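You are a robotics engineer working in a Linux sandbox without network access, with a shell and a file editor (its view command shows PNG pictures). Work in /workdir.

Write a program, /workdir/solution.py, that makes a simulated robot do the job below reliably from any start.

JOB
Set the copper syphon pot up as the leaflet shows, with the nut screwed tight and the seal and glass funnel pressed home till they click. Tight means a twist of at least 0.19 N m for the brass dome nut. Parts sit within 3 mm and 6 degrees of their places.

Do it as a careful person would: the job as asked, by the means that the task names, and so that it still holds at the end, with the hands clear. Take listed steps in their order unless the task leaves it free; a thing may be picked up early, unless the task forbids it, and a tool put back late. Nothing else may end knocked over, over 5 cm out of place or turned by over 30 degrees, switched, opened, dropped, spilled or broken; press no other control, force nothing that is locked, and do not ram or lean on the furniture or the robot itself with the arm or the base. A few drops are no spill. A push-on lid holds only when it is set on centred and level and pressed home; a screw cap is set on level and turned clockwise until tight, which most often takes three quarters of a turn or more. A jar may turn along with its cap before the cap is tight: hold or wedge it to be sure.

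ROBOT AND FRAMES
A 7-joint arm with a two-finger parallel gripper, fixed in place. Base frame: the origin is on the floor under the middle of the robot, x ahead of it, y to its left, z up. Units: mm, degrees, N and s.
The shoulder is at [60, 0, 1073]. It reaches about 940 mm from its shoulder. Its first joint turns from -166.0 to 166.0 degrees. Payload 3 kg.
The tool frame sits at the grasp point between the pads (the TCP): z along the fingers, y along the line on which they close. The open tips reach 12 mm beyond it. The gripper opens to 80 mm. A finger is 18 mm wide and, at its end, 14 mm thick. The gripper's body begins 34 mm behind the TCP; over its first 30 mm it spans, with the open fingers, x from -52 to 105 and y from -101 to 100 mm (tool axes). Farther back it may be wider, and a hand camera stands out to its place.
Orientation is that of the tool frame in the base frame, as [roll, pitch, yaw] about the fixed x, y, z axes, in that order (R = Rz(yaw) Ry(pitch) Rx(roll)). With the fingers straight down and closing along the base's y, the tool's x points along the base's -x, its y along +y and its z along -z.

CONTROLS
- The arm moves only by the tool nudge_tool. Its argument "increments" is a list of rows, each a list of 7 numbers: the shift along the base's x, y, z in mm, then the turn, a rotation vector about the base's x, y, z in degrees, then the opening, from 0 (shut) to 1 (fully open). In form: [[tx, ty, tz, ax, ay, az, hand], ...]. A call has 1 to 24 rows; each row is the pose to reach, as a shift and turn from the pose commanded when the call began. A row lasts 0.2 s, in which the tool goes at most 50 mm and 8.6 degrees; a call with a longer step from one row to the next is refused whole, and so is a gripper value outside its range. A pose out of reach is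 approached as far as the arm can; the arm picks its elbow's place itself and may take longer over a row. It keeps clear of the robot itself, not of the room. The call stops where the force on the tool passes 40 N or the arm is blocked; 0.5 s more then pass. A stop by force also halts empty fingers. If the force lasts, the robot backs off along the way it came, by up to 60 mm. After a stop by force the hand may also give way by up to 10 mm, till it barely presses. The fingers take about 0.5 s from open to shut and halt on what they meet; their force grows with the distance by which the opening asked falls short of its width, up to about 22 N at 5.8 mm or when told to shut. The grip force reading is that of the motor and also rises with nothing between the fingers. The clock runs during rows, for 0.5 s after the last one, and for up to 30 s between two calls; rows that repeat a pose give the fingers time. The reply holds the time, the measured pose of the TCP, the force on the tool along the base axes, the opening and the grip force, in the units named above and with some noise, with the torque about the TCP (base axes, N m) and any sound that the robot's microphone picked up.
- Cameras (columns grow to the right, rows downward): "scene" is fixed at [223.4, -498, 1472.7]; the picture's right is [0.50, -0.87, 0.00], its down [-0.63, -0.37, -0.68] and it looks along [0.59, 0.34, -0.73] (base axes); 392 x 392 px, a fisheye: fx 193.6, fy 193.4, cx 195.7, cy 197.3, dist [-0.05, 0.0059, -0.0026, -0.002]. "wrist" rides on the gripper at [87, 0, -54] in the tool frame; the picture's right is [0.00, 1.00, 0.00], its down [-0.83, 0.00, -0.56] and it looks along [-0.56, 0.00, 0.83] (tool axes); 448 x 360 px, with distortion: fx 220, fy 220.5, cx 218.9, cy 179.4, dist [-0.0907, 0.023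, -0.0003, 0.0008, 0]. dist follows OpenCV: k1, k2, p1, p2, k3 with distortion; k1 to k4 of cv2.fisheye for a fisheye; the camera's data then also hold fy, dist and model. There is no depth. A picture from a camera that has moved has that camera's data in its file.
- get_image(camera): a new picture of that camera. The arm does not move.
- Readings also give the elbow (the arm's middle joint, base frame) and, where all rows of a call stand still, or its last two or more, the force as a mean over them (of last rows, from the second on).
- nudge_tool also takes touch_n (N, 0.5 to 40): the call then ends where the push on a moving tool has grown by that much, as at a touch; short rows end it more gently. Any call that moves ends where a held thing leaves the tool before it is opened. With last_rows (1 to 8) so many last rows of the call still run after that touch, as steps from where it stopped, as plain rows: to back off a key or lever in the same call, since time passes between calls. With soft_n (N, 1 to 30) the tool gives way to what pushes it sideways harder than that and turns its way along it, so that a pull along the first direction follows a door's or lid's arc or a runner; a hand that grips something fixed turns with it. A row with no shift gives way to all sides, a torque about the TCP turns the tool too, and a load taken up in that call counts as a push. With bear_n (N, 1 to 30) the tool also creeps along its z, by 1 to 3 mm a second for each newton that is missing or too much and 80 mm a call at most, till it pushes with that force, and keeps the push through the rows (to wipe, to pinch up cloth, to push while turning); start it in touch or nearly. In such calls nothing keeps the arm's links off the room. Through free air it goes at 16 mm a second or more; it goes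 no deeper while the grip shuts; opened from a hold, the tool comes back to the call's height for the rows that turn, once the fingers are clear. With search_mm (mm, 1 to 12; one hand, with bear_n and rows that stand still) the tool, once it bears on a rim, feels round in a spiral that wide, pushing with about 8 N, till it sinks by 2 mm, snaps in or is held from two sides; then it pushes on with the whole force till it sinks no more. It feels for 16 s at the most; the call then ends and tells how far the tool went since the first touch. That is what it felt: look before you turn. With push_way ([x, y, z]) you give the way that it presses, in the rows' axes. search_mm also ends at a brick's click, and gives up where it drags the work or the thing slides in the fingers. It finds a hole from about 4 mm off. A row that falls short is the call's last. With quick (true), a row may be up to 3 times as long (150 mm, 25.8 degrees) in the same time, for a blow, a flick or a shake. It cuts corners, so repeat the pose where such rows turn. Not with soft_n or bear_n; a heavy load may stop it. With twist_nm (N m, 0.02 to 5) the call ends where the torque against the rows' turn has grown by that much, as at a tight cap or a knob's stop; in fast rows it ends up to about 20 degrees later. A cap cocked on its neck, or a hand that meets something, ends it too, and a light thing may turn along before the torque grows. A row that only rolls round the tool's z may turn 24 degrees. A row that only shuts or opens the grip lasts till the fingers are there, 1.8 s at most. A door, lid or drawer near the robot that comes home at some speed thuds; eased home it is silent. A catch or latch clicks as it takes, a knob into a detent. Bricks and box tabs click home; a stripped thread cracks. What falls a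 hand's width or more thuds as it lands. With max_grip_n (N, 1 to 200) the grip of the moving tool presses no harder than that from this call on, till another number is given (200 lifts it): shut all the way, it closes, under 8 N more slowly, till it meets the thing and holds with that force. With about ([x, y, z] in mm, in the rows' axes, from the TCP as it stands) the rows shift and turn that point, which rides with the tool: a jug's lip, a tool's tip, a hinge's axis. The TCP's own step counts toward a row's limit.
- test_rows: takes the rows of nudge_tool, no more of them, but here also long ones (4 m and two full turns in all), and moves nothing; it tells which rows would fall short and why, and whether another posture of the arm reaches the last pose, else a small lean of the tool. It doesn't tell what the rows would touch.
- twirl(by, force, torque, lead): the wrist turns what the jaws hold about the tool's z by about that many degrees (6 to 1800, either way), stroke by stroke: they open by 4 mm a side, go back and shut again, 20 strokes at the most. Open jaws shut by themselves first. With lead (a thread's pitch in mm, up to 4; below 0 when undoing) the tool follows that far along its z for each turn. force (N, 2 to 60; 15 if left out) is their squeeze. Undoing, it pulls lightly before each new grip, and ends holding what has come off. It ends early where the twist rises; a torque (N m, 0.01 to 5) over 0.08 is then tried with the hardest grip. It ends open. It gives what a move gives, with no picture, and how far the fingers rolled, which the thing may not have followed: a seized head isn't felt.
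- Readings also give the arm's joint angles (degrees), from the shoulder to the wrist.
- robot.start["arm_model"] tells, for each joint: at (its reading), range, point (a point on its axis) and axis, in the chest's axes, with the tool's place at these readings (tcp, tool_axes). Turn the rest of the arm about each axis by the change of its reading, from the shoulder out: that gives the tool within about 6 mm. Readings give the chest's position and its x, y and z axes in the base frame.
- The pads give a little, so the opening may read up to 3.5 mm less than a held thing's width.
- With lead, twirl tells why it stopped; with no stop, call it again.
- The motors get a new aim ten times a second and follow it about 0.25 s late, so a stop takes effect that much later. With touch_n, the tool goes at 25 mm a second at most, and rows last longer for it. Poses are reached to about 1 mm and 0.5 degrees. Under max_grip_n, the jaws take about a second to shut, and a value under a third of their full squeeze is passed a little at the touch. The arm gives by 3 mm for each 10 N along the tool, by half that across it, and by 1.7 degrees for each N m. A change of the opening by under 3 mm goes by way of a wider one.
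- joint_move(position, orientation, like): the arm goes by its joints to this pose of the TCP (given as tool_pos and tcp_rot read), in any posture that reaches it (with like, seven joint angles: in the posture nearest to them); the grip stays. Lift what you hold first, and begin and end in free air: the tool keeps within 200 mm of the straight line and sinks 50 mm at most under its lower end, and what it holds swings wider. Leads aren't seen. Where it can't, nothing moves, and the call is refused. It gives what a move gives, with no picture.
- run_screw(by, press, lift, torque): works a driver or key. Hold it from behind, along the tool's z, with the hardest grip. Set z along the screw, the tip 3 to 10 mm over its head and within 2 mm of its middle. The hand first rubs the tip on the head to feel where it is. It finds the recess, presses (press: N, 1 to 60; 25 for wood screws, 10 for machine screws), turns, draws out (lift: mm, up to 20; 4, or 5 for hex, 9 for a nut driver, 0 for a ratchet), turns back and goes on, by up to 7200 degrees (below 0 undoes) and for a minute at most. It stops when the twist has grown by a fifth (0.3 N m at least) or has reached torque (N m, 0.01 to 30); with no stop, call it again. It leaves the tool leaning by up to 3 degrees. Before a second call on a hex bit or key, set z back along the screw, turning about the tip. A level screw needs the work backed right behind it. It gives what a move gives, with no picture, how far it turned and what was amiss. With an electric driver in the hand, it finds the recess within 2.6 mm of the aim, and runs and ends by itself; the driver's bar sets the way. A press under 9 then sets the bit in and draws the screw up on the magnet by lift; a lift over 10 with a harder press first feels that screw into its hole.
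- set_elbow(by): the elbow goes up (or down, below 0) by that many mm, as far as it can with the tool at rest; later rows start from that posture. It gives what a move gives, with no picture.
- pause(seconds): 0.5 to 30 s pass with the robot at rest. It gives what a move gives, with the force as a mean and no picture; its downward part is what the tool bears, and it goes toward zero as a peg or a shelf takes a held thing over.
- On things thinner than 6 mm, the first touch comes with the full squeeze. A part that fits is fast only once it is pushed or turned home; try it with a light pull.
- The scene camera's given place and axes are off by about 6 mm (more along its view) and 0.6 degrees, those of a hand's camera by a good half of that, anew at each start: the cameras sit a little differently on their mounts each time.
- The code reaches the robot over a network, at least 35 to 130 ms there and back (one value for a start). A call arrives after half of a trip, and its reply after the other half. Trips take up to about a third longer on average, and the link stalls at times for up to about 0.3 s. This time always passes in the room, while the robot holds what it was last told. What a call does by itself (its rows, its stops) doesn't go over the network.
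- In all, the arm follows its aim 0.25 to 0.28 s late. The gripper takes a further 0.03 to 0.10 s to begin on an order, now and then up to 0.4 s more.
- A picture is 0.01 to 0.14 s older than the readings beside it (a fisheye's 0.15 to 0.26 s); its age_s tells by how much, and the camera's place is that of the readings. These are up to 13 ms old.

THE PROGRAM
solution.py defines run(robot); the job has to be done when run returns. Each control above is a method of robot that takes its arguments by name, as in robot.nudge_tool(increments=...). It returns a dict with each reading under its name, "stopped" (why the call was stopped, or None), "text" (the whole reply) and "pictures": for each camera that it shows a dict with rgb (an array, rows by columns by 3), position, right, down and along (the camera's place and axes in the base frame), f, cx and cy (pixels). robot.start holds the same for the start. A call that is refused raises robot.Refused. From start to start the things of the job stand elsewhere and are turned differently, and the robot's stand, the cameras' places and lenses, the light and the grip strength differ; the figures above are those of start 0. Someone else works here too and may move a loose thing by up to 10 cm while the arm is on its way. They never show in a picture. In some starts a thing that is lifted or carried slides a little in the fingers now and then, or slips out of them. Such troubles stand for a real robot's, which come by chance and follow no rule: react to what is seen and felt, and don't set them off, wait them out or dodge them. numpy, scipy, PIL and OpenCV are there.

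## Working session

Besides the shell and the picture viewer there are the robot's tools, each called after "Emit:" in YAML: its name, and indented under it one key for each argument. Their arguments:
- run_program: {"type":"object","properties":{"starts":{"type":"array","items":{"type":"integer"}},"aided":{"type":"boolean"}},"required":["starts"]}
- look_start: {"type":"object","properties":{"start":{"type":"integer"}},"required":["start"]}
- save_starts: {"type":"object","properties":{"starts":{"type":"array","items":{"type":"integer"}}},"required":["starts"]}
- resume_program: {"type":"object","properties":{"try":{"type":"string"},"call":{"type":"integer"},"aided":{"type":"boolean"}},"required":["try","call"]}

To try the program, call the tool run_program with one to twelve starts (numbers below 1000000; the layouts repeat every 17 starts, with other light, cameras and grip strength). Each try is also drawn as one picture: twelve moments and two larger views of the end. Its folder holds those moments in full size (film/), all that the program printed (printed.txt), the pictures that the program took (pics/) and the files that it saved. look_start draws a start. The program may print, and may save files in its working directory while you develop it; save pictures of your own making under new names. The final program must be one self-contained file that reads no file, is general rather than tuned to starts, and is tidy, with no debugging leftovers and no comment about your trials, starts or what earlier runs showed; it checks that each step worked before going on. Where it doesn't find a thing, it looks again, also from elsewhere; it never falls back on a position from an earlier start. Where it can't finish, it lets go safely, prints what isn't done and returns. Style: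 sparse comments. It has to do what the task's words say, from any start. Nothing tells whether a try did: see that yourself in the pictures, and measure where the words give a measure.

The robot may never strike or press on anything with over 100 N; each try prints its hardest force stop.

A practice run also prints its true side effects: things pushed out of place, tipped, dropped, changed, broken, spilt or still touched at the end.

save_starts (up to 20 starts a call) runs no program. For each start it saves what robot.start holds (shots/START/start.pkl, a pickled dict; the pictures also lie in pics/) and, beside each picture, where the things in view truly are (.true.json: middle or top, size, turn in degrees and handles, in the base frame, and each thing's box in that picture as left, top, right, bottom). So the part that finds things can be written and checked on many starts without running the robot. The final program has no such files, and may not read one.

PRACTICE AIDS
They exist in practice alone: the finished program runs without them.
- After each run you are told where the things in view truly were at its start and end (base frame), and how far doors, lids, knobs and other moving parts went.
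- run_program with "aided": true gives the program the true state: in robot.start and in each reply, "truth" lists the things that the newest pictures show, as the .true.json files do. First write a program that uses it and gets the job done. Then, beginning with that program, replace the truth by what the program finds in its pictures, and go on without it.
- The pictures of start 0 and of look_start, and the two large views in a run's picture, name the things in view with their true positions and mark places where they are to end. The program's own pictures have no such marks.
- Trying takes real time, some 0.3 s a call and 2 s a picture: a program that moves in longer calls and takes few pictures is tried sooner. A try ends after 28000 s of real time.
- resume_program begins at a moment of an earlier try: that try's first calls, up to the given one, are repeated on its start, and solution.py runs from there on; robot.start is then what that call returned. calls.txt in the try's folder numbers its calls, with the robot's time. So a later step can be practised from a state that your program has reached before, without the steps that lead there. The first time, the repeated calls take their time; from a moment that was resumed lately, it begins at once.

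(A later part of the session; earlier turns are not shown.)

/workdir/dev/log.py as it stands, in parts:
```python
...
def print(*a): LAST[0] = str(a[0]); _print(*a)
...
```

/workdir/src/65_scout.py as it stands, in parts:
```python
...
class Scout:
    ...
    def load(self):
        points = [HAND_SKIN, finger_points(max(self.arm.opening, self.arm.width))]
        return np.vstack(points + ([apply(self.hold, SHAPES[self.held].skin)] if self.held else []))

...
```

```bash
cd /workdir; cat src/35_calibration.py src/40_body.py src/50_arm.py src/60_bench.py
```

```text
# ---------------------------------------------------------------- the camera's true seat

FINGER_EDGES = np.array([
    [(9, 12.7, 9.25), (9, 0, 8.9)], [(9, 9.3, -5.9), (9, 9.15, 6.7)], [(9, 14.3, -6.1), (9, 14.2, 6.7)],
    [(-9, 8, -5.9), (-9, 1.6, -5.7)], [(9, 7.7, -6.05), (9, 0.1, -6)], [(9, 26.5, -22.3), (9, 17.1, -8.5)],
    [(9, 18.1, -21.9), (9, 9.7, -9)], [(-7.5, 8.55, -5.75), (7, 7.5, -6.7)], [(-9, 15.7, -21.5), (-9, 8.9, -8.4)]])


def landmarks(view):
    gray = cv2.resize(cv2.cvtColor(view.rgb, cv2.COLOR_RGB2GRAY), None, fx=2, fy=2, interpolation=cv2.INTER_CUBIC)
    mask = cv2.resize(cv2.erode(view.free, np.ones((7, 7), np.uint8)), None, fx=2, fy=2)
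    points, marks = cv2.SIFT_create(contrastThreshold=0.015, enable_precise_upscale=True).detectAndCompute(gray, mask)
    return (view.rays([(np.array(p.pt) - 0.5) / 2 for p in points]), marks) if len(points) > 8 else None


def finger_misses(view, reach):
    """Rows of how the fingers' edges miss those in the picture: slopes for a move of the camera, then the offset."""
    edges = FINGER_EDGES + [0, view.width / 2, 0]
    start, end = apply(view.tool, np.vstack([edges, edges * [1, -1, 1]])).swapaxes(0, 1)
    k, s = subdivide(norm(end - start), 1.0)
    P, normals = view.with_normals(start[k] + s[:, None] * (end - start)[k], unit(end - start)[k])
    offset, weight = view.nearest_edges(P, normals, reach)
    return np.c_[slopes(view, P, normals, view.eye) @ np.kron(np.eye(2), view.camera[:3, :3]), offset][weight > 0.5]


def calibrate(views, mount):
    """The mount with which rays to the same landmark meet and the fingers show where they are."""
    found = [(k, marks) for k, marks in enumerate(map(landmarks, views)) if marks]
    pairs = [(i, j, *rays_i[best.queryIdx], *rays_j[best.trainIdx])
             for (i, (rays_i, marks_i)), (j, (rays_j, marks_j)) in itertools.combinations(found, 2)
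             for best, second in cv2.BFMatcher().knnMatch(marks_i, marks_j, k=2) if best.distance < 0.72 * second.distance]
    if len(pairs) < 100:
        raise Trouble("too little is seen to check the camera")
    pairs, tools = np.array(pairs), np.array([view.tool for view in views])

    def misses(x, pairs, fingers):
        cameras = tools @ mount @ pose(x[:3], turn(*x[3:]))
        A, B = cameras[pairs[:, 0].astype(int)], cameras[pairs[:, 1].astype(int)]
        a, b = np.einsum("nij,nj->ni", A[:, :3, :3], pairs[:, 2:5]), np.einsum("nij,nj->ni", B[:, :3, :3], pairs[:, 5:])
        across_a, across_b = np.cross(B[:, :3, 3] - A[:, :3, 3], a), np.cross(B[:, :3, 3] - A[:, :3, 3], b)
        rays = views[0].focal[0] * (across_a * b).sum(1) / np.hypot(norm(across_a), norm(across_b))
        return np.r_[rays, fingers @ np.r_[x, 1]]

    none = np.zeros((0, 7))
    for scale, reach in ((3, 0), (1, 0), (1, 4), (0.5, 2.5), (0.3, 1.5)):
        near = pairs[abs(misses(np.zeros(6), pairs, none)) < 4 * scale]
        fingers = np.vstack([finger_misses(view, reach) for view in views]) if reach else none
        x = least_squares(misses, np.zeros(6), args=(near, fingers), loss="cauchy", f_scale=scale).x
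        mount = mount @ pose(x[:3], turn(*x[3:]))
        for view in views:
            view.remount(mount)
    return mount

# ---------------------------------------------------------------- the robot's body

PALM = [(20, -34), (-20, -34), (-21, -50), (-31, -92), (-31, -100), (-20, -126), (20, -126), (31, -100), (31, -92), (21, -50)]
HAND_SKIN = Shape(
    Prism([PALM], -102, 102, axes=(0, 2, 1)),
    Prism([[(-53, -40), (-53, -92), (-20, -92), (-20, -40)]], -21, 21, axes=(0, 2, 1)),
    Prism([[(99, -45), (74, -61), (90, -84), (114, -68)]], -21, 21, axes=(0, 2, 1)),
    Prism([[(90, -66), (28, -94), (28, -106), (90, -80)]], -8, 8, axes=(0, 2, 1)),
    Prism([[(-32, -90), (32, -90), (32, 0), (-32, 0)]], -170, -122),
    Lathe([(0, -200), (48, -200), (48, -118), (0, -118)])).skin
FINGER_SKIN = Prism([FINGER[::-1]], -9.5, 9.5, axes=(1, 2, 0)).skin(4)


def aim(yaw, lean=0.0):
    """Hand orientation whose camera faces along yaw; a positive lean tips the fingers that way."""
    return turn(z=yaw) @ turn(y=-lean) @ np.diag([-1.0, 1.0, -1.0])


def facing(T):
    """The hand's yaw, unwound so that the last joint stays within its range."""
    outward = heading(T[:2, 3]) + 45
    return outward + wrap(heading(T[:3, 1]) - 90 - outward)


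def stride(A, B, step, degrees=5.0, eased=False):
    """Poses from A (left out) to B."""
    spin = facing(B) - facing(A)
    spin = wrap(spin) if abs(spin) > 320 else spin
    unspun = pose(B[:3, 3], turn(z=-spin) @ B[:3, :3])
    distance, angle = apart(A, unspun)
    count = max(distance / step, np.hypot(spin, angle) / degrees, 1e-3)
    shares = np.linspace(0, 1, int(np.ceil(count * 1.5 if eased else count)) + 1)[1:]
    poses = []
    for s in shares ** 2 * (3 - 2 * shares) if eased else shares:
        T = blend(A, unspun, s)
        poses.append(pose(T[:3, 3], turn(z=s * spin) @ T[:3, :3]))
    return poses


def backed(T, distance):
    return shifted(T, -distance * T[:3, 2])


def finger_points(width):
    finger = FINGER_SKIN + [0, width / 2, 0]
    return np.vstack([finger, finger * [1, -1, 1]])


class Chain:
    """The arm's kinematics."""
    GIRTH = np.array([35, 35, 50, 55, 52, 42, 35, 57, 57, 70])

    def __init__(self, start):
        model, chest = start["arm_model"], pose(start["chest position"], np.array(start["chest axes"]).T)
        self.zero, self.range = np.array(model["at"]), np.array(model["range"])
        self.points, self.axes = apply(chest, model["point"]), unit(model["axis"]) @ chest[:3, :3].T
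        self.tool = chest @ pose(model["tcp"], Rotation.from_matrix(np.array(model["tool_axes"]).T).as_matrix())
        self.shoulder = self.points[0]

    def forward(self, q):
        R, t, points, axes = np.eye(3), np.zeros(3), [], []
        for point, axis, angle in zip(self.points, self.axes, np.radians(q - self.zero)):
            points.append(R @ point + t)
            axes.append(R @ axis)
            R = R @ cv2.Rodrigues(axis * angle)[0]
            t = points[-1] - R @ point
        return pose(t, R) @ self.tool, np.array(points), np.array(axes)

    def solve(self, T, q, rounds=6):
        """The joint angles for T that lie nearest to q, or None."""
        for _ in range(rounds):
            X, points, axes = self.forward(q)
            miss = np.r_[T[:3, 3] - X[:3, 3], 200 * np.radians(rotvec(T[:3, :3] @ X[:3, :3].T))]
            if norm(miss) < 0.7:
                return q
            J = np.vstack([np.cross(axes, X[:3, 3] - points).T, 200 * axes.T])
            change = np.degrees(J.T @ np.linalg.solve(J @ J.T + 30 * np.eye(6), miss))
            q = q + change * min(1, 20 / abs(change).max())
        return None

    def slack(self, q):
        return min((q - self.range[:, 0]).min(), (self.range[:, 1] - q).min(), q[3] - 40, abs(q[5]) - 5)

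    def postures(self, T):
        """Elbow-up postures that reach T, the easiest first."""
        found, outward = [], heading(T[:3, 3] - self.shoulder)
        for elbow, forearm in itertools.product((0, 30, -30, 55, -55), (0, 130, -130)):
            roll = wrap(outward - facing(T) - forearm + 45) - 45
            q = self.solve(T, np.array([outward - 0.85 * elbow, 40, elbow, 90, forearm, 45, roll]), 30)
            if q is not None:
                q[4], q[6] = wrap(q[4]), wrap(q[6] + 45) - 45
                if self.slack(q) > 4:
                    found.append(q)
        return sorted(found, key=lambda q: abs(q[2]) + 0.3 * abs(q[4]))

    def links(self, q):
        """Centres of the balls, of radii GIRTH, that stand for the wrist and forearm."""
        T, points, axes = self.forward(q)
        wrist, along, across, roll = points[5], axes[4], axes[5], apply(T, (0, 0, -207))
        offsets = ((0, 0), (0, 80), (60, 80), (130, 75), (210, 0), (280, 0))
        return np.array([roll, roll - 35 * T[:3, 2], (roll + wrist) / 2,
                         *(wrist - a * along + b * across for a, b in offsets), points[3]])

    def stretch(self, T):
        """How far the wrist is from the shoulder with the tool at T."""
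        d = apply(T, (0, 0, -207)) - self.shoulder
        along = d @ T[:3, 2]
        return np.hypot(np.sqrt(d @ d - along ** 2) - 88, along)


# ---------------------------------------------------------------- moving the arm

class Failure(Exception):
    """The job cannot go on."""


class Trouble(Failure):
    """A step did not go as it should, and may be tried again."""


class Slipped(Failure):
    """The hand lost what it held."""


class Arm:
    def __init__(self, robot):
        self.robot, self.chain = robot, Chain(robot.start)
        self.holding, self.clicks = False, 0
        self.note(robot.start)
        self.opening = self.width
        camera = robot.start["pictures"]["wrist"]
        axes = Rotation.from_matrix(np.array([camera["right"], camera["down"], camera["along"]]).T)
        self.mount = inv(self.tool) @ pose(camera["position"], axes.as_matrix())

    def note(self, reply):
        self.reply, self.stopped = reply, reply["stopped"] or ""
        self.tool = pose(reply["tool_pos"], Rotation.from_euler("xyz", reply["tcp_rot"], degrees=True).as_matrix())
        self.width, self.joints = reply["width"], np.array(reply["joint angles"])
        self.force = np.array(reply.get("mean force", reply["wrist_force"]))
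        sounds = str(reply.get("heard"))
        self.clicks += sounds.count("snap") + sounds.count("click") - sounds.count("pop")
        if self.holding and (self.width < 1.5 or "left the tool" in self.stopped):
            self.holding = False
            raise Slipped("it slipped out of the fingers")

    def call(self, control, **arguments):
        try:
            self.note(getattr(self.robot, control)(**arguments))
        except self.robot.Refused as refusal:
            raise Trouble(f"the robot refused a move: {refusal}") from refusal

    def rows(self, poses):
        hand = float(np.clip(self.opening / 80, 0, 1))
        return [[*(T[:3, 3] - self.tool[:3, 3]).tolist(), *rotvec(T[:3, :3] @ self.tool[:3, :3].T).tolist(), hand]
                for T in poses]

    def nudge(self, poses, **options):
        self.call("nudge_tool", increments=self.rows(poses), **options)

    def go(self, *stops, step=45.0, **options):
        poses = [T for A, B in zip((self.tool, *stops), stops) for T in stride(A, B, step, 7.5, eased=True)]
        for k in range(0, len(poses), 22):
            self.nudge(poses[k:k + 22], **options)
            if self.stopped:
                raise Trouble("the arm was stopped: " + self.stopped)
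        distance, angle = apart(self.tool, stops[-1])
        if distance > 8 or angle > 4:
            raise Trouble("the arm fell short")

    def swing(self, q):
        """Changes posture in short legs, so that the hand's way is known."""
        for leg in np.linspace(self.joints, q, int(abs(q - self.joints).max() / 50) + 2)[1:]:
            T = self.chain.forward(leg)[0]
            angles = Rotation.from_matrix(T[:3, :3]).as_euler("xyz", degrees=True)
            self.call("joint_move", position=T[:3, 3].tolist(), orientation=angles.tolist(), like=leg.tolist())

    def settle(self, T, within=0.45):
        for _ in range(4):
            miss = T[:3, 3] - self.tool[:3, 3]
            if norm(miss[:2]) < within and abs(miss[2]) < 1.5 * within and apart(T, self.tool)[1] < 0.4:
                break
            goal = shifted(T, -miss * min(0.4, 0.35 / max(norm(miss), 0.1)))  # Small moves overshoot.
            self.nudge(stride(self.tool, goal, 5, 2) + [goal])

    def feel(self, T, force, step=2.0):
        """Moves toward T till something pushes back; tells whether it did."""
        while norm(T[:3, 3] - self.tool[:3, 3]) > 1.5:
            poses = stride(self.tool, T, step)
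            self.nudge(poses[:24], touch_n=force)
            if self.stopped or len(poses) <= 24:
                break
        return bool(self.stopped)

    def bear(self, force, **options):
        self.nudge([self.tool] * 8, bear_n=force, push_way=[0, 0, -1], **options)

    def ease(self):
        for _ in range(5):
            if self.force[2] < 1.5:
                break
            self.nudge([raised(self.tool, self.force[2] / 3)] * 3)

    def roll(self, degrees, rows, **options):
        self.nudge([pose(self.tool[:3, 3], turn(z=degrees * (k + 1) / rows) @ self.tool[:3, :3]) for k in range(rows)], **options)

    def grip(self, opening, **options):
        self.opening = opening
        self.nudge([self.tool] * 3, **options)

    def weigh(self):
        self.call("pause", seconds=0.8)
        return self.force

    def look(self):
        self.weigh()
        picture = self.robot.get_image(camera="wrist")["pictures"]["wrist"]
        return View(picture, self.tool, self.width, self.mount)


# ---------------------------------------------------------------- keeping clear

BACKDROP = Shape(Prism([[(135, 0), (520, 0), (520, 290), (290, 290)]], -30, 450, axes=(1, 2, 0)),
                 Prism([[(290, 0), (520, 0), (520, 290), (290, 290)]], -400, -30, axes=(1, 2, 0)))


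class Bench:
    """What stands on the table, and how much room it leaves the arm."""

    def __init__(self, chain):
        self.chain, self.places, self.table = chain, {}, TABLE_HEIGHT

    def things(self, *skip):
        return [(SHAPES[name], place) for name, place in self.places.items() if name not in skip]

    def vacant(self, name, spots):
        """Which spots of the table leave room for this thing."""
        free = np.ones(len(spots), bool)
        if "stand" in self.places and name != "stand":
            free = BACKDROP.distance(apply(inv(self.places["stand"]), spots + 5 * UP)) > 0
        for shape, place in self.things(name):
            local = apply(inv(place), spots)[:, :2]
            if place[2, 3] < self.table + 10:
                free &= norm(local) > shape.hi[0] + 5 if shape.round else norm(local - np.clip(local, shape.lo[:2], shape.hi[:2])) > 3
        return free

    def gap(self, points, skip=(), girth=None):
        girth = np.zeros(len(points)) if girth is None else girth
        gap = min(60.0, (points[:, 2] - girth).min() - self.table)
        lo, hi = points.min(0), points.max(0)
        behind = [(BACKDROP, self.places["stand"])] if "stand" in self.places else []
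        for shape, place in self.things(*skip) + behind:
            middle, reach = apply(place, shape.middle), gap + girth.max()
            if norm(middle - np.clip(middle, lo, hi)) - shape.radius < reach:
                local = apply(inv(place), points)
                near = ((local > shape.lo - reach) & (local < shape.hi + reach)).all(1)
                if near.any():
                    gap = min(gap, (shape.distance(local[near]) - girth[near]).min())
        return gap

    def room(self, T, width, name):
        """Clearance of the hand as it works on a part; its fingertips may come close to what is below."""
        fingers = apply(T, finger_points(width))
        if self.gap(fingers, [name]) < 0.3:
            return -1.0
        return min(self.gap(apply(T, HAND_SKIN), [name]), 2 * self.gap(fingers + 10 * UP, [name]))

    def trace(self, stops, q):
        """The arm's clearances along a path and the posture at its end; no posture if the joints can't follow."""
        gaps = []
        for T in [stops[0]] + [T for A, B in zip(stops, stops[1:]) for T in stride(A, B, 20, 6)]:
            q = self.chain.solve(T, q)
            if q is None or (gaps and self.chain.slack(q) < 2):
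                return np.array([-99.0]), None
            gaps.append(self.gap(self.chain.links(q), girth=Chain.GIRTH))
        return np.array(gaps), q

    def detours(self, A, B):
        def via(T, rise, inward):
            top = max(A[2, 3], B[2, 3]) + rise
            return shifted(T, np.r_[-inward * unit(T[:2, 3] - self.chain.shoulder[:2]), top - T[2, 3]])

        ways = [[A, B]]
        for rise, inward in itertools.product((0, 50, 110, 180, 260, 340), (0, 60, 130, 220)):
            a, b = via(A, rise, inward), via(B, rise, inward)
            ways += [[A, a, B], [A, b, B], [A, a, b, B]]
            if inward:
                ways += [[A, via(A, rise, 0), b, B], [A, a, via(B, rise, 0), B]]
        ways = [way for way in ways if all(self.chain.stretch(T) < 714 for T in way)]
        return sorted(ways, key=lambda way: sum(apart(*leg)[0] + 30 for leg in zip(way, way[1:])))

    def route(self, A, q, stops, load):
        """A clear way from A to the first stop, in a posture that can go on through the other stops."""
        ends = [(T[:3, 3], 0.9 * self.gap(apply(T, load)) - 1) for T in (A, stops[0])]
        gaps = {}

        def clear(T, margin):
            key = T.round(3).tobytes()
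            if key not in gaps:
                gaps[key] = self.gap(apply(T, load))
            return gaps[key] >= min(margin, *(gap + 0.1 * norm(T[:3, 3] - p) for p, gap in ends))

        ways, tries = self.detours(A, stops[0]), 0
        for margin, way in itertools.product((28, 14, 6), ways):
            if all(clear(T, margin) for leg in zip(way, way[1:]) for T in stride(*leg, 18, 6)[::-1]):
                room, there = self.trace(way, q)
                if there is not None and room.min() > min(15, room[0] - 2) and self.trace(stops, there)[0].min() > 12:
                    return way[1:]
                tries += 1
                if tries > 9:
                    break
        return None

    def perches(self, T, q, load):
        """Poses high over the table: with the hand turned as at T, then with the whole arm raised from posture q."""
        out, drop = T[:2, 3] - self.chain.shoulder[:2], -(load @ T[2, :3]).min()
        for height, radius in itertools.product((400, 330, 260, 470), (min(norm(out), 620), 540, 690, 460)):
            yield pose((*(self.chain.shoulder[:2] + unit(out) * radius), self.table + height + drop), T[:3, :3])
        for rise in (22, 30, 15, 38):
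            yield self.chain.forward(q - rise * np.eye(7)[1])[0]

    def postures(self, stops):
        """The postures in which the arm can work through these stops."""
        for q in self.chain.postures(stops[0]):
            gaps, end = self.trace(stops, q)
            if gaps.min() > 20 and min(self.chain.slack(q), self.chain.slack(end)) > 8:
                yield q

    def can_swing(self, q, goal, load):
        return all(self.gap(apply(self.chain.forward(leg)[0], load)) > 45 and self.gap(self.chain.links(leg), girth=Chain.GIRTH) > 35
                   for leg in np.linspace(q, goal, int(abs(goal - q).max() / 6) + 2))

    def change_posture(self, A, q, stops, load):
        """A way up from A, and a posture to swing into there that leads down to the stops."""
        ways = filter(None, (self.route(A, q, [T], load) for T in self.perches(A, q, load)))
        ups = [(way, self.trace([A, *way], q)[1]) for way in itertools.islice(ways, 4)]
        for goal in self.postures(stops):
            for T in self.perches(stops[0], goal, load):
                high = self.trace([stops[0], T], goal)[1]
                if high is not None and self.chain.slack(high) > min(12, self.chain.slack(goal) - 2):
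                    way = next((way for way, up in ups if self.can_swing(up, high, load)), None)
                    if way and self.route(T, high, stops, load):
                        return way, high
        raise Trouble("no clear way")

    def best(self, options):
        """Of (merit, stops) pairs, the best that the arm can reach."""
        for merit, stops in sorted(options, key=lambda option: -option[0])[:30]:
            if next(self.postures(stops), None) is not None:
                return merit, stops
        return -99.0, None
```

```bash
cd /workdir; cat src/65_scout.py src/70_job.py; cat dev/log.py dev/build.sh dev/sum.py dev/calls.py
```

```text
# ---------------------------------------------------------------- finding things

BEARINGS = (45, 0, 90, -45, 135, -90)
# Hand places from the stand, in axes that point away from the robot, with the hand's yaw and lean.
VANTAGES = [((-131, 160, 350), -45, -10), ((-25, 171, 370), -85, 0), ((-128, -118, 350), 45, 10),
            ((-36, 42, 370), 140, -15), ((-56, 20, 370), 190, 0)]
LOOKOUTS = [((-130, 0, 0), 0, 0), ((-60, 90, 0), -60, 0), ((-60, -90, 0), 60, 0), ((-40, 0, 40), 170, -10)]
SURE = 0.33


class Scout:
    """Moves the hand about and keeps the map of the table up to date."""

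    def __init__(self, robot):
        self.robot, self.arm = robot, Arm(robot)
        self.bench = Bench(self.arm.chain)
        self.places = self.bench.places
        self.held = self.hold = None

    def load(self):
        points = [HAND_SKIN, finger_points(max(self.arm.opening, self.arm.width))]
        return np.vstack(points + ([apply(self.hold, SHAPES[self.held].skin)] if self.held else []))

    def travel(self, *stops):
        """Brings the hand to the first stop, in a posture that can go on through the others."""
        arm, bench, load = self.arm, self.bench, self.load()
        for _ in range(3):
            way = bench.route(arm.tool, arm.joints, stops, load)
            if way:
                return arm.go(*way, step=35 if self.held else 45)
            way, posture = bench.change_posture(arm.tool, arm.joints, stops, load)
            arm.go(*way)
            arm.swing(posture)
        raise Trouble("no clear way")

    def fit(self, name, T, views, shift, turns=(0, 0, 0), R=np.eye(3), **options):
        """The pose near T that suits the pictures best, and how well it does (0 to 1)."""
        shape, others = SHAPES[name], self.bench.things(name)
        if self.held not in (None, name):
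            others.append((SHAPES[self.held], views[0].tool @ self.hold))
        turns = (*turns[:2], 0 if shape.round else turns[2])
        return refine(shape, T, views, freedom(shift, turns, R), others, **options)

    def fit_level(self, name, T, views, spread, spin, **options):
        """Fits a thing whose height is known. One level look tells too little about how far off it is."""
        sight = unit(apply(T, SHAPES[name].middle) - views[0].eye)
        depth = spread if len(views) > 1 or sight[2] < -0.45 else 0.1
        axes = turn(z=heading(sight))
        offsets = (0, -2.5, 2.5) if name == "funnel" and depth > 0.1 else (0,)  # Its thin rim has near false matches.
        fits = [self.fit(name, shifted(T, d * axes[:, 0]), views, (depth, spread, 0), (0, 0, spin), axes, **options) for d in offsets]
        return max(fits, key=lambda fit: fit[1] - 0.01 * norm((fit[0] - T)[:3, 3]))

    def settle_on(self, name, starts, views, spread):
        """The best of several guesses at where a thing stands, or None."""
        shape, best = SHAPES[name], (SURE, None)
        for T in starts:
            first = np.clip(0.8 * spread * views[0].focal[0] / norm(T[:3, 3] - views[0].eye), 4, 12)
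            T, share = self.fit_level(name, T, views, spread, 6, reaches=(first, first / 2, 2.5, 2, 1.5))
            if name in TINTS and len(starts) > 1:
                share *= np.exp(-(max(0, norm(tint(shape, T, views) - TINTS[name]) - 0.18) / 0.2) ** 2)
            best = max(best, (share, T), key=lambda option: option[0])
        return best[1]

    def spot(self, name, views, around, reach):
        """Searches the pictures for a thing that stands on the table, and notes its place."""
        shape = SHAPES[name]
        step, vacant = np.clip(shape.radius / 7, 3.5, 10), lambda spots: self.bench.vacant(name, spots)
        centre = np.array([*around[:2], self.bench.table])
        if shape.round:
            starts = scan(shape, views, centre, reach, step, [0], vacant, 6)
        else:
            starts = [fine for T in scan(shape, views[:3], centre, reach, step, range(0, 360, 9), vacant, 8)
                      for fine in scan(shape, views, T[:3, 3], 2 * step, step / 2.5, heading(T[:3, 0]) + np.arange(-9, 10, 3), vacant, 1)]
            step /= 2.5
        place = self.settle_on(name, starts, views, step)
        if place is not None:
            self.places[name] = place
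        return place is not None

    def check(self, name, views, guesses=()):
        """Measures a thing anew where the map has it; tells whether it is still there."""
        place = self.settle_on(name, [self.places[name], *guesses], views, 3)
        if place is not None:
            self.places[name] = place
        return place is not None

    def tour(self, vantages, move):
        stand, views = self.places["stand"][:3, 3], []
        for offset, yaw, lean in vantages:
            move(pose(stand + turn(z=heading(stand)) @ offset, aim(heading(stand) + yaw, lean)))
            views.append(self.arm.look())
        return views

    def survey(self):
        arm, places = self.arm, self.places
        arm.go(raised(arm.tool, max(0, TABLE_HEIGHT + 400 - arm.tool[2, 3])))
        for bearing in BEARINGS:
            arm.go(pose(turn(z=bearing) @ [565, 0, TABLE_HEIGHT + 450], aim(bearing)))
            views = [arm.look()]
            if self.spot("stand", views, turn(z=bearing) @ [700, 0, 0], 330):
                break
        else:
            raise Trouble("the stand is not found")
        views += self.tour(VANTAGES, arm.go)
        arm.mount = calibrate(views, arm.mount)
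        places["stand"] = self.fit("stand", places["stand"], views, (8, 8, 10), (0, 0, 6), reaches=(6, 4, 3, 2, 1.5, 1.5))[0]
        if abs(places["stand"][2, 3] - TABLE_HEIGHT) > 2.5:
            self.bench.table = places["stand"][2, 3]
        places["stand"][2, 3] = self.bench.table
        for extra in (None, (40, 0, -30), (-70, 0, 30)):
            if extra:
                views = self.tour([(np.add(offset, extra) + 30 * UP, yaw + 20, lean) for offset, yaw, lean in VANTAGES], arm.go)
            self.take_stock(views)
            if len(places) == len(SHAPES):
                return
        raise Trouble("not found: " + ", ".join(name for name in SHAPES if name not in places))

    def take_stock(self, views):
        places, middle = self.places, self.places["stand"][:3, 3]
        if "board" not in places:
            self.spot("board", views, middle, 360)
        for name, offset in ON_BOARD.items():
            if name not in places and "board" in places:
                guess = places["board"] @ pose(offset)
                place = self.settle_on(name, [guess], views, 3)
                places[name] = guess if place is None else place
        for name in ON_TABLE:
            if name not in places:
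                self.spot(name, views, middle, 380)

    def refresh(self, views, but):
        """Notes which of the other loose things in these pictures have been moved."""
        for name in ["board", *ON_TABLE]:
            before = self.places.get(name)
            if name == but or before is None or before[2, 3] > self.bench.table + 5:
                continue
            in_sight = sum(view.sees(apply(before, SHAPES[name].skin)).mean() for view in views) > 1.6
            if in_sight and not self.check(name, views) and self.spot(name, views, before[:3, 3], 110) and name == "board":
                for part, offset in ON_BOARD.items():
                    if part in self.places and apart(self.places[part], before @ pose(offset))[0] < 8:
                        self.places[part] = self.places["board"] @ pose(offset)

    def seek(self, name, *guesses):
        """Finds a thing that has left its place: at one of the guesses, else on the table round the first."""
        last, views = [*guesses, self.places[name]][0][:3, 3].copy(), []
        height = max(self.bench.table + 330, last[2] + SHAPES[name].hi[2] + 130)
        for offset, yaw, lean in LOOKOUTS:
            try:
                self.travel(pose(turn(z=heading(last)) @ offset + (*last[:2], height), aim(heading(last) + yaw, lean)))
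            except Trouble:
                continue
            views.append(self.arm.look())
            if len(views) > 1:
                self.refresh(views, name)
                if self.check(name, views, guesses) or self.spot(name, views, last, 80 * len(views)):
                    return views
        raise Trouble("it is not found")


# ---------------------------------------------------------------- the steps

class Grip:
    """A way to hold a part: where, how wide it is there, the hand's lean and, unless it is round, the hand's yaws."""

    def __init__(self, point, width, lean, back=0.0, yaws=None, play=0):
        self.point, self.width, self.lean, self.back, self.yaws, self.play = point, width, lean, back, yaws, play
        self.level = lean < 0
        self.wide = min(80, width + (10 if self.level else 18))


def grips(height, width, *leans, **options):
    return [Grip((0, 0, height), width, lean, **options) for lean in leans]


class Step:
    """One panel of the leaflet: a part is drawn `lift` upward and lowered by `rise` onto a point of another part."""

    def __init__(self, name, onto, seat, lift, rise, entry, ways, droop=np.eye(4)):
        self.name, self.onto, self.seat, self.grips = name, onto, seat, ways
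        self.lift, self.rise, self.entry, self.droop = lift, rise, entry, droop


FORK_DROOP = moved(np.eye(4), (0, 0, 0, 0, 16, 0), np.array([12.8, 0, 0]))  # till the nut holds it level
STEPS = [
    Step("burner", "stand", (*HEARTH, 13), 40, 25, 6, grips(24, 56, 15, 22)),
    Step("wick holder", "burner", (0, 0, 24), 22, 30, 13, grips(29, 22, -60, -65, -55, back=4)),
    Step("snuffer", "wick holder", (0, 0, 24), 40, 30, 15, grips(17, 20, 10, 20)),
    Step("windscreen", "burner", (0, 0, 24), 40, 68, 8, grips(46, 56.8, 15, 22)),
    Step("fork arm", "stand", (*POST, 190), 45, 38, 19,
         [Grip((20.2, 0, 12.8), 68.3, 0, yaws=(90, -90)), Grip((30, 0, 12.8), 18, 0, yaws=(0, 180))], FORK_DROOP),
    Step("nut", "stand", (*POST, 199), 45, 30, 10, grips(15, 25.6, 0)),
    Step("globe", "fork arm", (76, 0, -91), 60, 12.5, 7, grips(116, 56, 15, 22, 30)),
    Step("seal", "globe", (0, 0, 101), 40, 30, 10, grips(24, 42, 0)),
    Step("funnel", "seal", (0, 0, -78), 115, 118, 98, grips(200, 72, 22, 30)),
    Step("filter", "funnel", (0, 0, 105), 45, 125, 10, grips(96.5, 13, 12)),
    Step("lid", "funnel", (0, 0, 203), 40, 25, 5, grips(29, 16, 12, 20)),
    Step("stirrer", "stand", (*TUBE, 18), 40, 60, 42, grips(120, 4, 40, 50, 60, back=8, yaws=(0, 180), play=45)),
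]
SIDEWAYS = {"globe": 90, "stirrer": 60}


class Planner(Scout):
    """Chooses how to take hold of a part and how to bring it home."""

    def rate(self, step, grip, stops, width, spent=0):
        strain = max(self.arm.chain.stretch(T) for T in stops)
        if strain > 712:
            return -99.0
        room = 18
        for T in (*stops[1:], stops[0], blend(stops[0], stops[1], 0.6)):
            room = min(room, self.bench.room(T, width, step.name)) if room > 0 else room
        spent += abs(wrap(facing(stops[1]) - heading(stops[1][:2, 3]) - 180 * grip.level))
        return room - 0.02 * spent - 0.15 * max(0, strain - 690)

    def pick_stops(self, step, grip, yaw):
        grasp = backed(pose(apply(self.places[step.name], grip.point), aim(yaw, grip.lean)), grip.back)
        lifted = raised(grasp, step.lift)
        return [backed(grasp, 80), grasp, lifted, backed(lifted, 70)] if grip.level else [backed(grasp, 55), grasp, lifted]

    def plan_pick(self, step, grip):
        place = self.places[step.name]
        outward = heading(place[:2, 3] - self.arm.chain.shoulder[:2])
        if grip.yaws:
            choices = [(heading(place[:3, 0]) + yaw + off, 5 * abs(off))
                       for yaw in grip.yaws for off in range(-grip.play, grip.play + 1, 5)]
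        else:
            choices = [(outward + off, 0) for off in (range(132, 229, 3) if grip.level else range(-108, 200, 6))]
        options = [(self.pick_stops(step, grip, yaw), spent) for yaw, spent in choices]
        return self.bench.best([(self.rate(step, grip, stops, grip.wide, spent), stops) for stops, spent in options])

    def seat(self, step):
        return self.places[step.onto] @ pose(step.seat)

    def place_stops(self, step, hold, spin):
        home = self.seat(step) @ pose(R=turn(z=spin)) @ inv(hold)
        stops = [raised(home, step.rise), home, backed(home, 55)]
        if step.name in SIDEWAYS:
            stops.insert(0, shifted(stops[0], SIDEWAYS[step.name] * self.places["stand"][:3, 0]))
        return stops

    def plan_place(self, step, grip, hold):
        spins = {"fork arm": [0], "stirrer": [0, 180]}.get(step.name, range(0, 360, 12))
        options = [self.place_stops(step, hold, spin) for spin in spins]
        return self.bench.best([(self.rate(step, grip, stops, grip.width + 6), stops) for stops in options])

    def expected_hold(self, step, grip, grasp):
        place = self.places[step.name]
        if grip.play:
            place = pose(place[:3, 3], turn(z=facing(grasp)))
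        return inv(grasp) @ place

    def plan(self, step):
        """The grip that leaves most room both where the part stands and where it goes."""
        best = (-50, None, None)
        for grip in step.grips:
            merit, stops = self.plan_pick(step, grip)
            if merit > best[0]:
                merit = min(merit, self.plan_place(step, grip, self.expected_hold(step, grip, stops[1]))[0])
                best = max(best, (merit, grip, stops), key=lambda option: option[0])
            if best[0] > 7:
                break
        return best


# ---- dev logging
import pickle, os, time, traceback
SHOTS, CALLS, TRUTH, LABEL, LOG, FRESH = [], [], {}, [''], [], []
KEY = {'holder': 'wick holder', 'arm': 'fork arm'}
def short(n): n = n.split()[-1]; return KEY.get(n, n)
def L(*a): LOG.append(f'[{len(CALLS)}] ' + ' '.join(str(np.round(x, 1).tolist()) if isinstance(x, np.ndarray) else f'{x:.2f}' if isinstance(x, float) else str(x) for x in a))
class Spy:
    def __init__(s, robot):
        s._r = robot; s.start = robot.start; s.Refused = robot.Refused; s.last = robot.start; s._truth(robot.start)
    def _truth(s, r):
        if r.get('truth') is not None: FRESH[:] = [short(t['name']) for t in r['truth']]
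        for t in r.get('truth') or []: TRUTH[short(t['name'])] = t
    def __getattr__(s, n):
        f = getattr(s._r, n)
        def g(**kw):
            r = f(**kw); s._truth(r)
            if n == 'get_image':
                SHOTS.append(dict(name=LABEL[0], pic=r['pictures'][kw['camera']], p=np.array(s.last['tool_pos']), R=Rotation.from_euler('xyz', s.last['tcp_rot'], degrees=True).as_matrix(), width=s.last['width'], truth=dict(TRUTH), fresh=[t['name'] for t in r.get('truth') or []], call=len(CALLS),
                                  mount=JOB[0].arm.mount, places=dict(JOB[0].places), held=JOB[0].held, hold=JOB[0].hold))
                L('  shot', len(SHOTS) - 1)
            elif 'tool_pos' in r: s.last = r
            CALLS.append((n, LABEL[0], kw, {k: v for k, v in r.items() if k not in ('pictures', 'truth')}))
            opts = {k: v for k, v in kw.items() if k not in ('increments', 'push_way', 'camera', 'seconds')}
            if r.get('stopped') or r.get('heard') or 'bear_n' in kw or n in ('twirl', 'joint_move'):
                L('  ', n, opts if n != 'joint_move' else '', r['tool_pos'], 'F', r.get('mean force', r['wrist_force']), 'w', r['width'], (r.get('stopped') or '')[:70], r.get('heard') or '', r.get('fingers rolled', ''))
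            return r
        return g
JOB = []
def err(name, T):
    if name not in FRESH or T is None: return 'no truth'
    t = TRUTH[name]; d = apply(T, SHAPES[name].middle) - t['centre']
    return f"err {d.round(1).tolist()} tilt {tilt(T):.1f}/{t['tilt']}" + ('' if SHAPES[name].round else f" yaw {heading(T[:3, 0]):.1f}/{t['yaw']}")
def hook(cls, name, after=None, before=None):
    f = getattr(cls, name)
    def g(s, *a, **k):
        if before: before(s, *a, **k)
        r = f(s, *a, **k)
        if after: after(s, r, *a, **k)
        return r
    setattr(cls, name, g)
QS = []
LAST = ['']
_print = print
def print(*a): LAST[0] = str(a[0]); _print(*a)
def qs(): r = ' '.join(f'{q:.2f}' for q in QS[-8:]); QS.clear(); return 'q ' + r
def lab(x):
    def f(s, step, *a, **k): LABEL[0] = step.name + ' ' + x; L('==', LABEL[0], LAST[0] if x == 'REGROUP' else '', 't', s.arm.reply['time_s'])
    return f
hook(Scout, 'fit', lambda s, r, *a, **k: QS.append(r[1]))
hook(Scout, 'settle_on', lambda s, r, name, *a: L('see', name, err(name, r) if r is not None else 'NONE', qs()))
hook(Scout, 'seek', before=lambda s, n, *g: L('SEEK', n))
hook(Scout, 'survey', lambda s, r: L('table', s.bench.table, err('stand', s.places['stand'])))
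hook(Job, 'pick', lambda s, r, st: L('picked', s.arm.width, 'lean', s.grip.lean, 'yaw', facing(s.arm.tool), qs()), lab('pick'))
hook(Job, 'place', before=lab('place'))
hook(Job, 'regroup', before=lab('REGROUP'))
hook(Job, 'measure_hold', lambda s, r, v: L('hold', err(s.held, v.tool @ s.hold), s.hold[:3, 3], qs()))
hook(Job, 'follow', lambda s, r, n, v: L('follow', n, err(n, s.places[n]), qs()))
hook(Job, 'stroke', lambda s, r, p, tw: L('stroke', tw, r, 'moment', s.arm.reply['moment'][2], 'grip', s.arm.reply['grip_force'], 'q7', s.arm.joints[6]))
hook(Job, 'reach_depth', lambda s, r, st, d: L('depth after', s.shortfall(st)), lambda s, st, d: L('depth', s.shortfall(st), 'off', ((s.arm.tool @ s.hold) - s.seat(st))[:2, 3]))
hook(Job, 'release', lambda s, r, st: L('placed', err(st.name, s.places[st.name]), 'off seat', (s.places[st.name] - s.seat(st))[:3, 3], qs(), *([err('fork arm', s.places['fork arm']), 'nutyaw', TRUTH.get('nut', {}).get('yaw')] if st.name == 'nut' else [])), lambda s, st: L('release', s.shortfall(st)))
hook(Job, 'tighten', before=lambda s: L('nut yaw before', TRUTH.get('nut', {}).get('yaw')))
hook(Job, '__init__', lambda s, r, robot: JOB.append(s))
_run = run
def run(robot):
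    t = time.time()
    try: _run(Spy(robot))
    except Exception: L(traceback.format_exc()); print(traceback.format_exc()[-600:])
    finally:
        L('real', time.time() - t, 'cpu', time.process_time())
        open('log.txt', 'w').write('\n'.join(LOG) + '\n')
        pickle.dump(SHOTS, open('shots.pkl', 'wb')); pickle.dump(CALLS, open('calls.pkl', 'wb'))
#!/bin/bash
cd /workdir; cat src/[1-8]*.py $@ > solution.py; python3 -c "import solution" && wc -l solution.py
"""notable lines of the logs of a run"""
import sys,glob,re,os,numpy as np
for f in sorted(sum((glob.glob(f'/workdir/runs/{r}*/log.txt') for r in sys.argv[1:]),[]),key=lambda f:(f[14:17],int(f.split('start')[1].split('/')[0]))):
    out=[]; cur=''; last=None; shot=''; nut=[]; y0=None; grip=''; srch=[]
    for l in open(f):
        l=l.rstrip().replace('nudge_tool','').replace(', ',' ')
        if ' shot ' in l: shot=l.split()[-1]; continue
        if ' == ' in l: cur=l.split('== ')[1].split(' t ')[0].strip()
        note=any(k in l for k in ('REGROUP','NONE','Traceback','Error','left the tool','pop','crack','thud','passed','blocked'))
        if 'search_mm' in l: srch.append(cur[:3])
        m=re.search(r'err \[([^]]*)\]',l)
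        if m and np.hypot(*map(float,m[1].split()[:2]))>float(os.environ.get('E',3)) and 'stirrer' not in l+cur and cur: note=True
        if ' hold ' in l:
            h=np.array(list(map(float,re.findall(r'\[([^]]*)\]',l)[-1].split())))
            if last is not None and last[0]==cur and np.linalg.norm(h-last[1])>4: note=True; l+=f' SLID {np.linalg.norm(h-last[1]):.1f}'
            last=cur,h
        if ' stroke ' in l: w=l.split(); nut.append(('+' if w[3]=='True' else w[5][1:])); grip=w[7]
        if 'nut yaw before' in l and 'None' not in l: y0=float(l.split()[-1])
        if 'nutyaw' in l and y0 is not None: nut.append(f'd{(float(l.split()[-1])-y0+180)%360-180:.0f}')
        if note: out.append(f'  {cur[:12]} s{shot} '+re.sub(' +',' ',l)[:150])
    print(f.split('/')[3],l.split('] ')[-1][:9],'grip',grip,'nut',*nut,'search',*srch,'|',open(f.replace('log.txt','printed.txt')).read().strip().split('\n')[-1][:70])
    if out: print('\n'.join(out[:int(os.environ.get("N",14))]))
import pickle,sys,numpy as np
r,a,b=sys.argv[1],int(sys.argv[2]),int(sys.argv[3])
C=pickle.load(open(f'/workdir/runs/{r}/calls.pkl','rb'))
for i in range(a-1,min(b,len(C))):
    n,l,kw,x=C[i]
    if 'tool_pos' in x:
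        inc=kw.get('increments'); o={k:v for k,v in kw.items() if k not in('increments','push_way','seconds','position','orientation','like')}
        print(i+1,n[:5],len(inc) if inc else '',np.round(inc[-1][:6],1).tolist() if inc else '',o or '',x['time_s'],x['tool_pos'],'w',x['width'],'F',np.round(x.get('mean force',x['wrist_force']),1).tolist(),*([x['moment'],x['tcp_rot'],np.round(x['joint angles']).tolist()] if len(sys.argv)>4 else []),(x['stopped'] or '')[:60],x.get('heard') or '')
```

View /workdir/start0/pics/000_wrist.png

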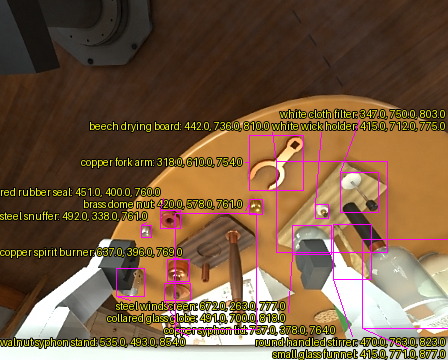

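```bash
cd /workdir; ls runs/027_start26 runs/027_start20; python3 dev/calls.py 027_start26 196 206 m; grep -n "stirrer" runs/027_start20/log.txt | tail -30
```

```text
runs/027_start20:
calls.pkl
calls.txt
film.png
log.txt
printed.txt
solution.py

runs/027_start26:
calls.pkl
calls.txt
film.png
log.txt
printed.txt
shots.pkl
solution.py
196 nudge 2 [-0.4, -0.7, -0.8, 0.1, 0.1, -0.1]  359.4 [493.8, 533.8, 982.1] w 25.0 F [0.8, -0.4, -1.1] [0.0, 0.03, 0.0] [179.6, 0.2, -138.0] [22.0, 34.0, 36.0, 90.0, -22.0, 62.0, 21.0]  
197 nudge 2 [0.1, 0.2, -0.4, -0.4, -0.1, 0.4]  360.4 [493.5, 533.9, 980.8] w 25.0 F [0.5, 0.6, -1.1] [0.01, -0.01, 0.0] [-179.9, 0.0, -137.4] [22.0, 34.0, 36.0, 90.0, -22.0, 63.0, 21.0]  
198 nudge 13 [0.5, 0.3, -24.4, 0.1, 0.1, -0.2] {'touch_n': 3} 362.1 [494.1, 534.1, 972.5] w 25.0 F [0.8, -0.4, 0.3] [0.06, 0.0, 0.03] [-179.9, 0.0, -137.5] [22.0, 35.0, 36.0, 90.0, -22.0, 62.0, 21.0] stopped in row 6: the force on the tool changed by as much a 
199 pause    363.5 [494.1, 534.1, 972.5] w 25.0 F [2.1, -0.2, -0.4] [0.02, 0.04, 0.0] [-179.9, 0.0, -137.5] [22.0, 35.0, 36.0, 90.0, -22.0, 62.0, 21.0]  
201 nudge 8 [0.0, 0.0, 0.0, 0.0, 0.0, 0.0] {'bear_n': 5} 366.0 [494.1, 534.1, 972.5] w 25.0 F [2.1, -1.4, 4.5] [-0.01, 0.01, 0.0] [-179.9, 0.1, -137.5] [22.0, 35.0, 36.0, 90.0, -22.0, 62.0, 21.0]  
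202 nudge 8 [0.0, 0.0, 0.0, -0.0, 0.0, -120.0] {'bear_n': 6} 368.5 [453.2, 567.1, 967.1] w 24.9 F [4.5, -0.7, 0.4] [0.14, 0.22, 0.04] [-176.7, -3.9, 109.7] [58.0, 31.0, -5.0, 90.0, 9.0, 60.0, 120.0] stopped in row 8: the force on the tool passed its limit at  
203 twirl   {'by': 1000, 'force': 20, 'torque': 0.22, 'lead': 1.25} 385.2 [448.0, 563.3, 964.2] w 0.0 F [-0.2, -0.0, -0.0] [0.01, 0.02, 0.0] [177.1, -4.4, -173.7] [48.0, 30.0, 8.0, 92.0, 1.0, 59.0, 48.0] the grip shut on nothing 
204 nudge 3 [0.0, 0.0, 0.0, 0.0, 0.0, 0.0]  386.8 [448.0, 563.3, 964.2] w 43.7 F [-0.1, 0.1, -0.2] [-0.01, -0.01, 0.0] [177.1, -4.5, -173.7] [48.0, 30.0, 8.0, 92.0, 1.0, 59.0, 48.0]  
205 nudge 12 [5.2, 3.8, -0.2, 0.2, -5.6, 57.4]  389.9 [454.4, 564.6, 963.2] w 43.9 F [0.5, -4.8, 0.8] [-0.04, -0.03, -0.11] [-179.9, -0.3, -116.5] [42.0, 32.0, 16.0, 91.0, -10.0, 59.0, -3.0]  
206 nudge 2 [-1.1, 2.2, 0.7, 0.3, -0.0, 0.2]  390.9 [454.4, 566.5, 963.7] w 44.4 F [2.0, -4.9, -0.5] [-0.08, 0.0, -0.11] [-179.9, 0.2, -116.1] [42.0, 32.0, 16.0, 91.0, -10.0, 58.0, -3.0]  
370:[522] see stirrer NONE q 0.22 0.19 0.27 0.28 0.20 0.14 0.10 0.19
371:[522] == stirrer REGROUP stirrer: it is not found t 1158.10
372:[523] SEEK stirrer
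377:[534] see stirrer NONE q 0.04
378:[534] see stirrer NONE q 0.19 0.26 0.30 0.21 0.22 0.18 0.18 0.26
379:[534] == stirrer REGROUP stirrer: it is not found t 1195.00
380:[535] SEEK stirrer
384:[544] see stirrer NONE q 0.02
385:[544] see stirrer err [109.9, -78.9, 11.0] tilt 0.0/57 yaw -100.7/146.0 q 0.39 0.21 0.15 0.19 0.12 0.40 0.20 0.23
386:[544] == stirrer pick  t 1225.40
388:[547] see stirrer NONE q 0.07
389:[547] SEEK stirrer
392:[553] see stirrer NONE q 0.10
393:[553] see stirrer err [64.3, 16.2, 11.0] tilt 0.0/57 yaw -109.8/146.0 q 0.40 0.38 0.32 0.48 0.19 0.27 0.36 0.12
395:[557] see stirrer NONE q 0.12
396:[557] SEEK stirrer
401:[564] see stirrer NONE q 0.14
402:[564] see stirrer err [111.7, -100.4, 11.0] tilt 0.0/57 yaw 64.4/146.0 q 0.28 0.20 0.22 0.36 0.26 0.19 0.21 0.21
404:[567] see stirrer NONE q 0.11
405:[567] SEEK stirrer
408:[573] see stirrer NONE q 0.09
409:[573] see stirrer err [-18.9, -101.5, 11.0] tilt 0.0/57 yaw -127.7/146.0 q 0.45 0.42 0.18 0.42 0.21 0.35 0.22 0.42
414:[580] see stirrer NONE q 0.18
415:[580] SEEK stirrer
418:[586] see stirrer NONE q 0.17
419:[586] see stirrer err [70.5, -107.0, 11.0] tilt 0.0/57 yaw 171.4/146.0 q 0.37 0.33 0.35 0.29 0.23 0.33 0.25 0.06
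421:[590] see stirrer NONE q 0.15
422:[590] SEEK stirrer
425:[597] see stirrer NONE q 0.28
426:[597] see stirrer err [73.5, -134.1, 11.0] tilt 0.0/57 yaw 159.1/146.0 q 0.34 0.33 0.35 0.27 0.23 0.22 0.21 0.20
```

```bash
cd /workdir; grep -n "== stirrer" runs/027_start20/log.txt | head -5; awk '/== stirrer pick/{f=1} f{print; n++} n>22{exit}' runs/027_start20/log.txt | cut -c1-200; python3 - <<'E'
import pickle
C=pickle.load(open('/workdir/runs/027_start20/calls.pkl','rb'))
print([i for i,c in enumerate(C) if c[1]=='stirrer pick'][:14])
E
```

```text
307:[426] == stirrer pick  t 907.80
312:[441] == stirrer place  t 931.20
317:[446] == stirrer REGROUP stirrer: the stand is not where it was t 949.20
322:[453] == stirrer place  t 963.20
335:[473] == stirrer REGROUP stirrer: it does not sit in its place t 1001.10
[426] == stirrer pick  t 907.80
[428]   shot 69
[429] see stirrer err [-0.4, -0.3, 0.0] tilt 0.0/0 yaw -31.3/-32.0 q 0.67
[439]   shot 70
[441] picked 3.50 lean 50 yaw 7.28 q 0.55
[441] == stirrer place  t 931.20
[444]    nudge_tool {} [654.6, 421.3, 952.9] F [-0.3, 0.5, -3.8] w 4.20  pop 
[445]   shot 71
[446] hold err [10.5, -9.9, -15.7] tilt 0.4/33 yaw 135.1/136.0 [92.0, -0.1, 86.3] q 0.10 0.12 0.12 0.10 0.14 0.15 0.11
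[446] follow stand err [-0.1, -1.2, 2.6] tilt 0.0/0 yaw -45.2/-45.0 q 0.09
[446] == stirrer REGROUP stirrer: the stand is not where it was t 949.20
[446] SEEK stand
[449]   shot 72
[452]   shot 73
[453] see stand err [-0.5, -0.3, 2.6] tilt 0.0/0 yaw -45.0/-45.0 q 0.53
[453] == stirrer place  t 963.20
[457]   shot 74
[458] hold err [1.0, -2.2, -11.2] tilt 8.0/26 yaw 135.7/135.0 [79.7, 1.7, 97.4] q 0.16 0.16 0.14 0.12 0.35 0.32 0.33
[458] follow stand err [-0.5, -0.3, 2.6] tilt 0.0/0 yaw -45.0/-45.0 q 0.27
[465]   shot 75
[466] hold err [1.9, -2.6, -11.1] tilt 0.2/18 yaw 135.1/135.0 [79.7, 1.7, 97.4] q 0.41 0.41 0.42 0.40 0.43 0.46 0.48
[466] follow stand err [0.0, 0.5, 2.6] tilt 0.0/0 yaw -44.8/-45.0 q 0.38
[469] depth -7.65 off [-1.4, -0.1]
[426, 427, 428, 429, 430, 431, 432, 433, 434, 435, 436, 437, 438, 439]
```

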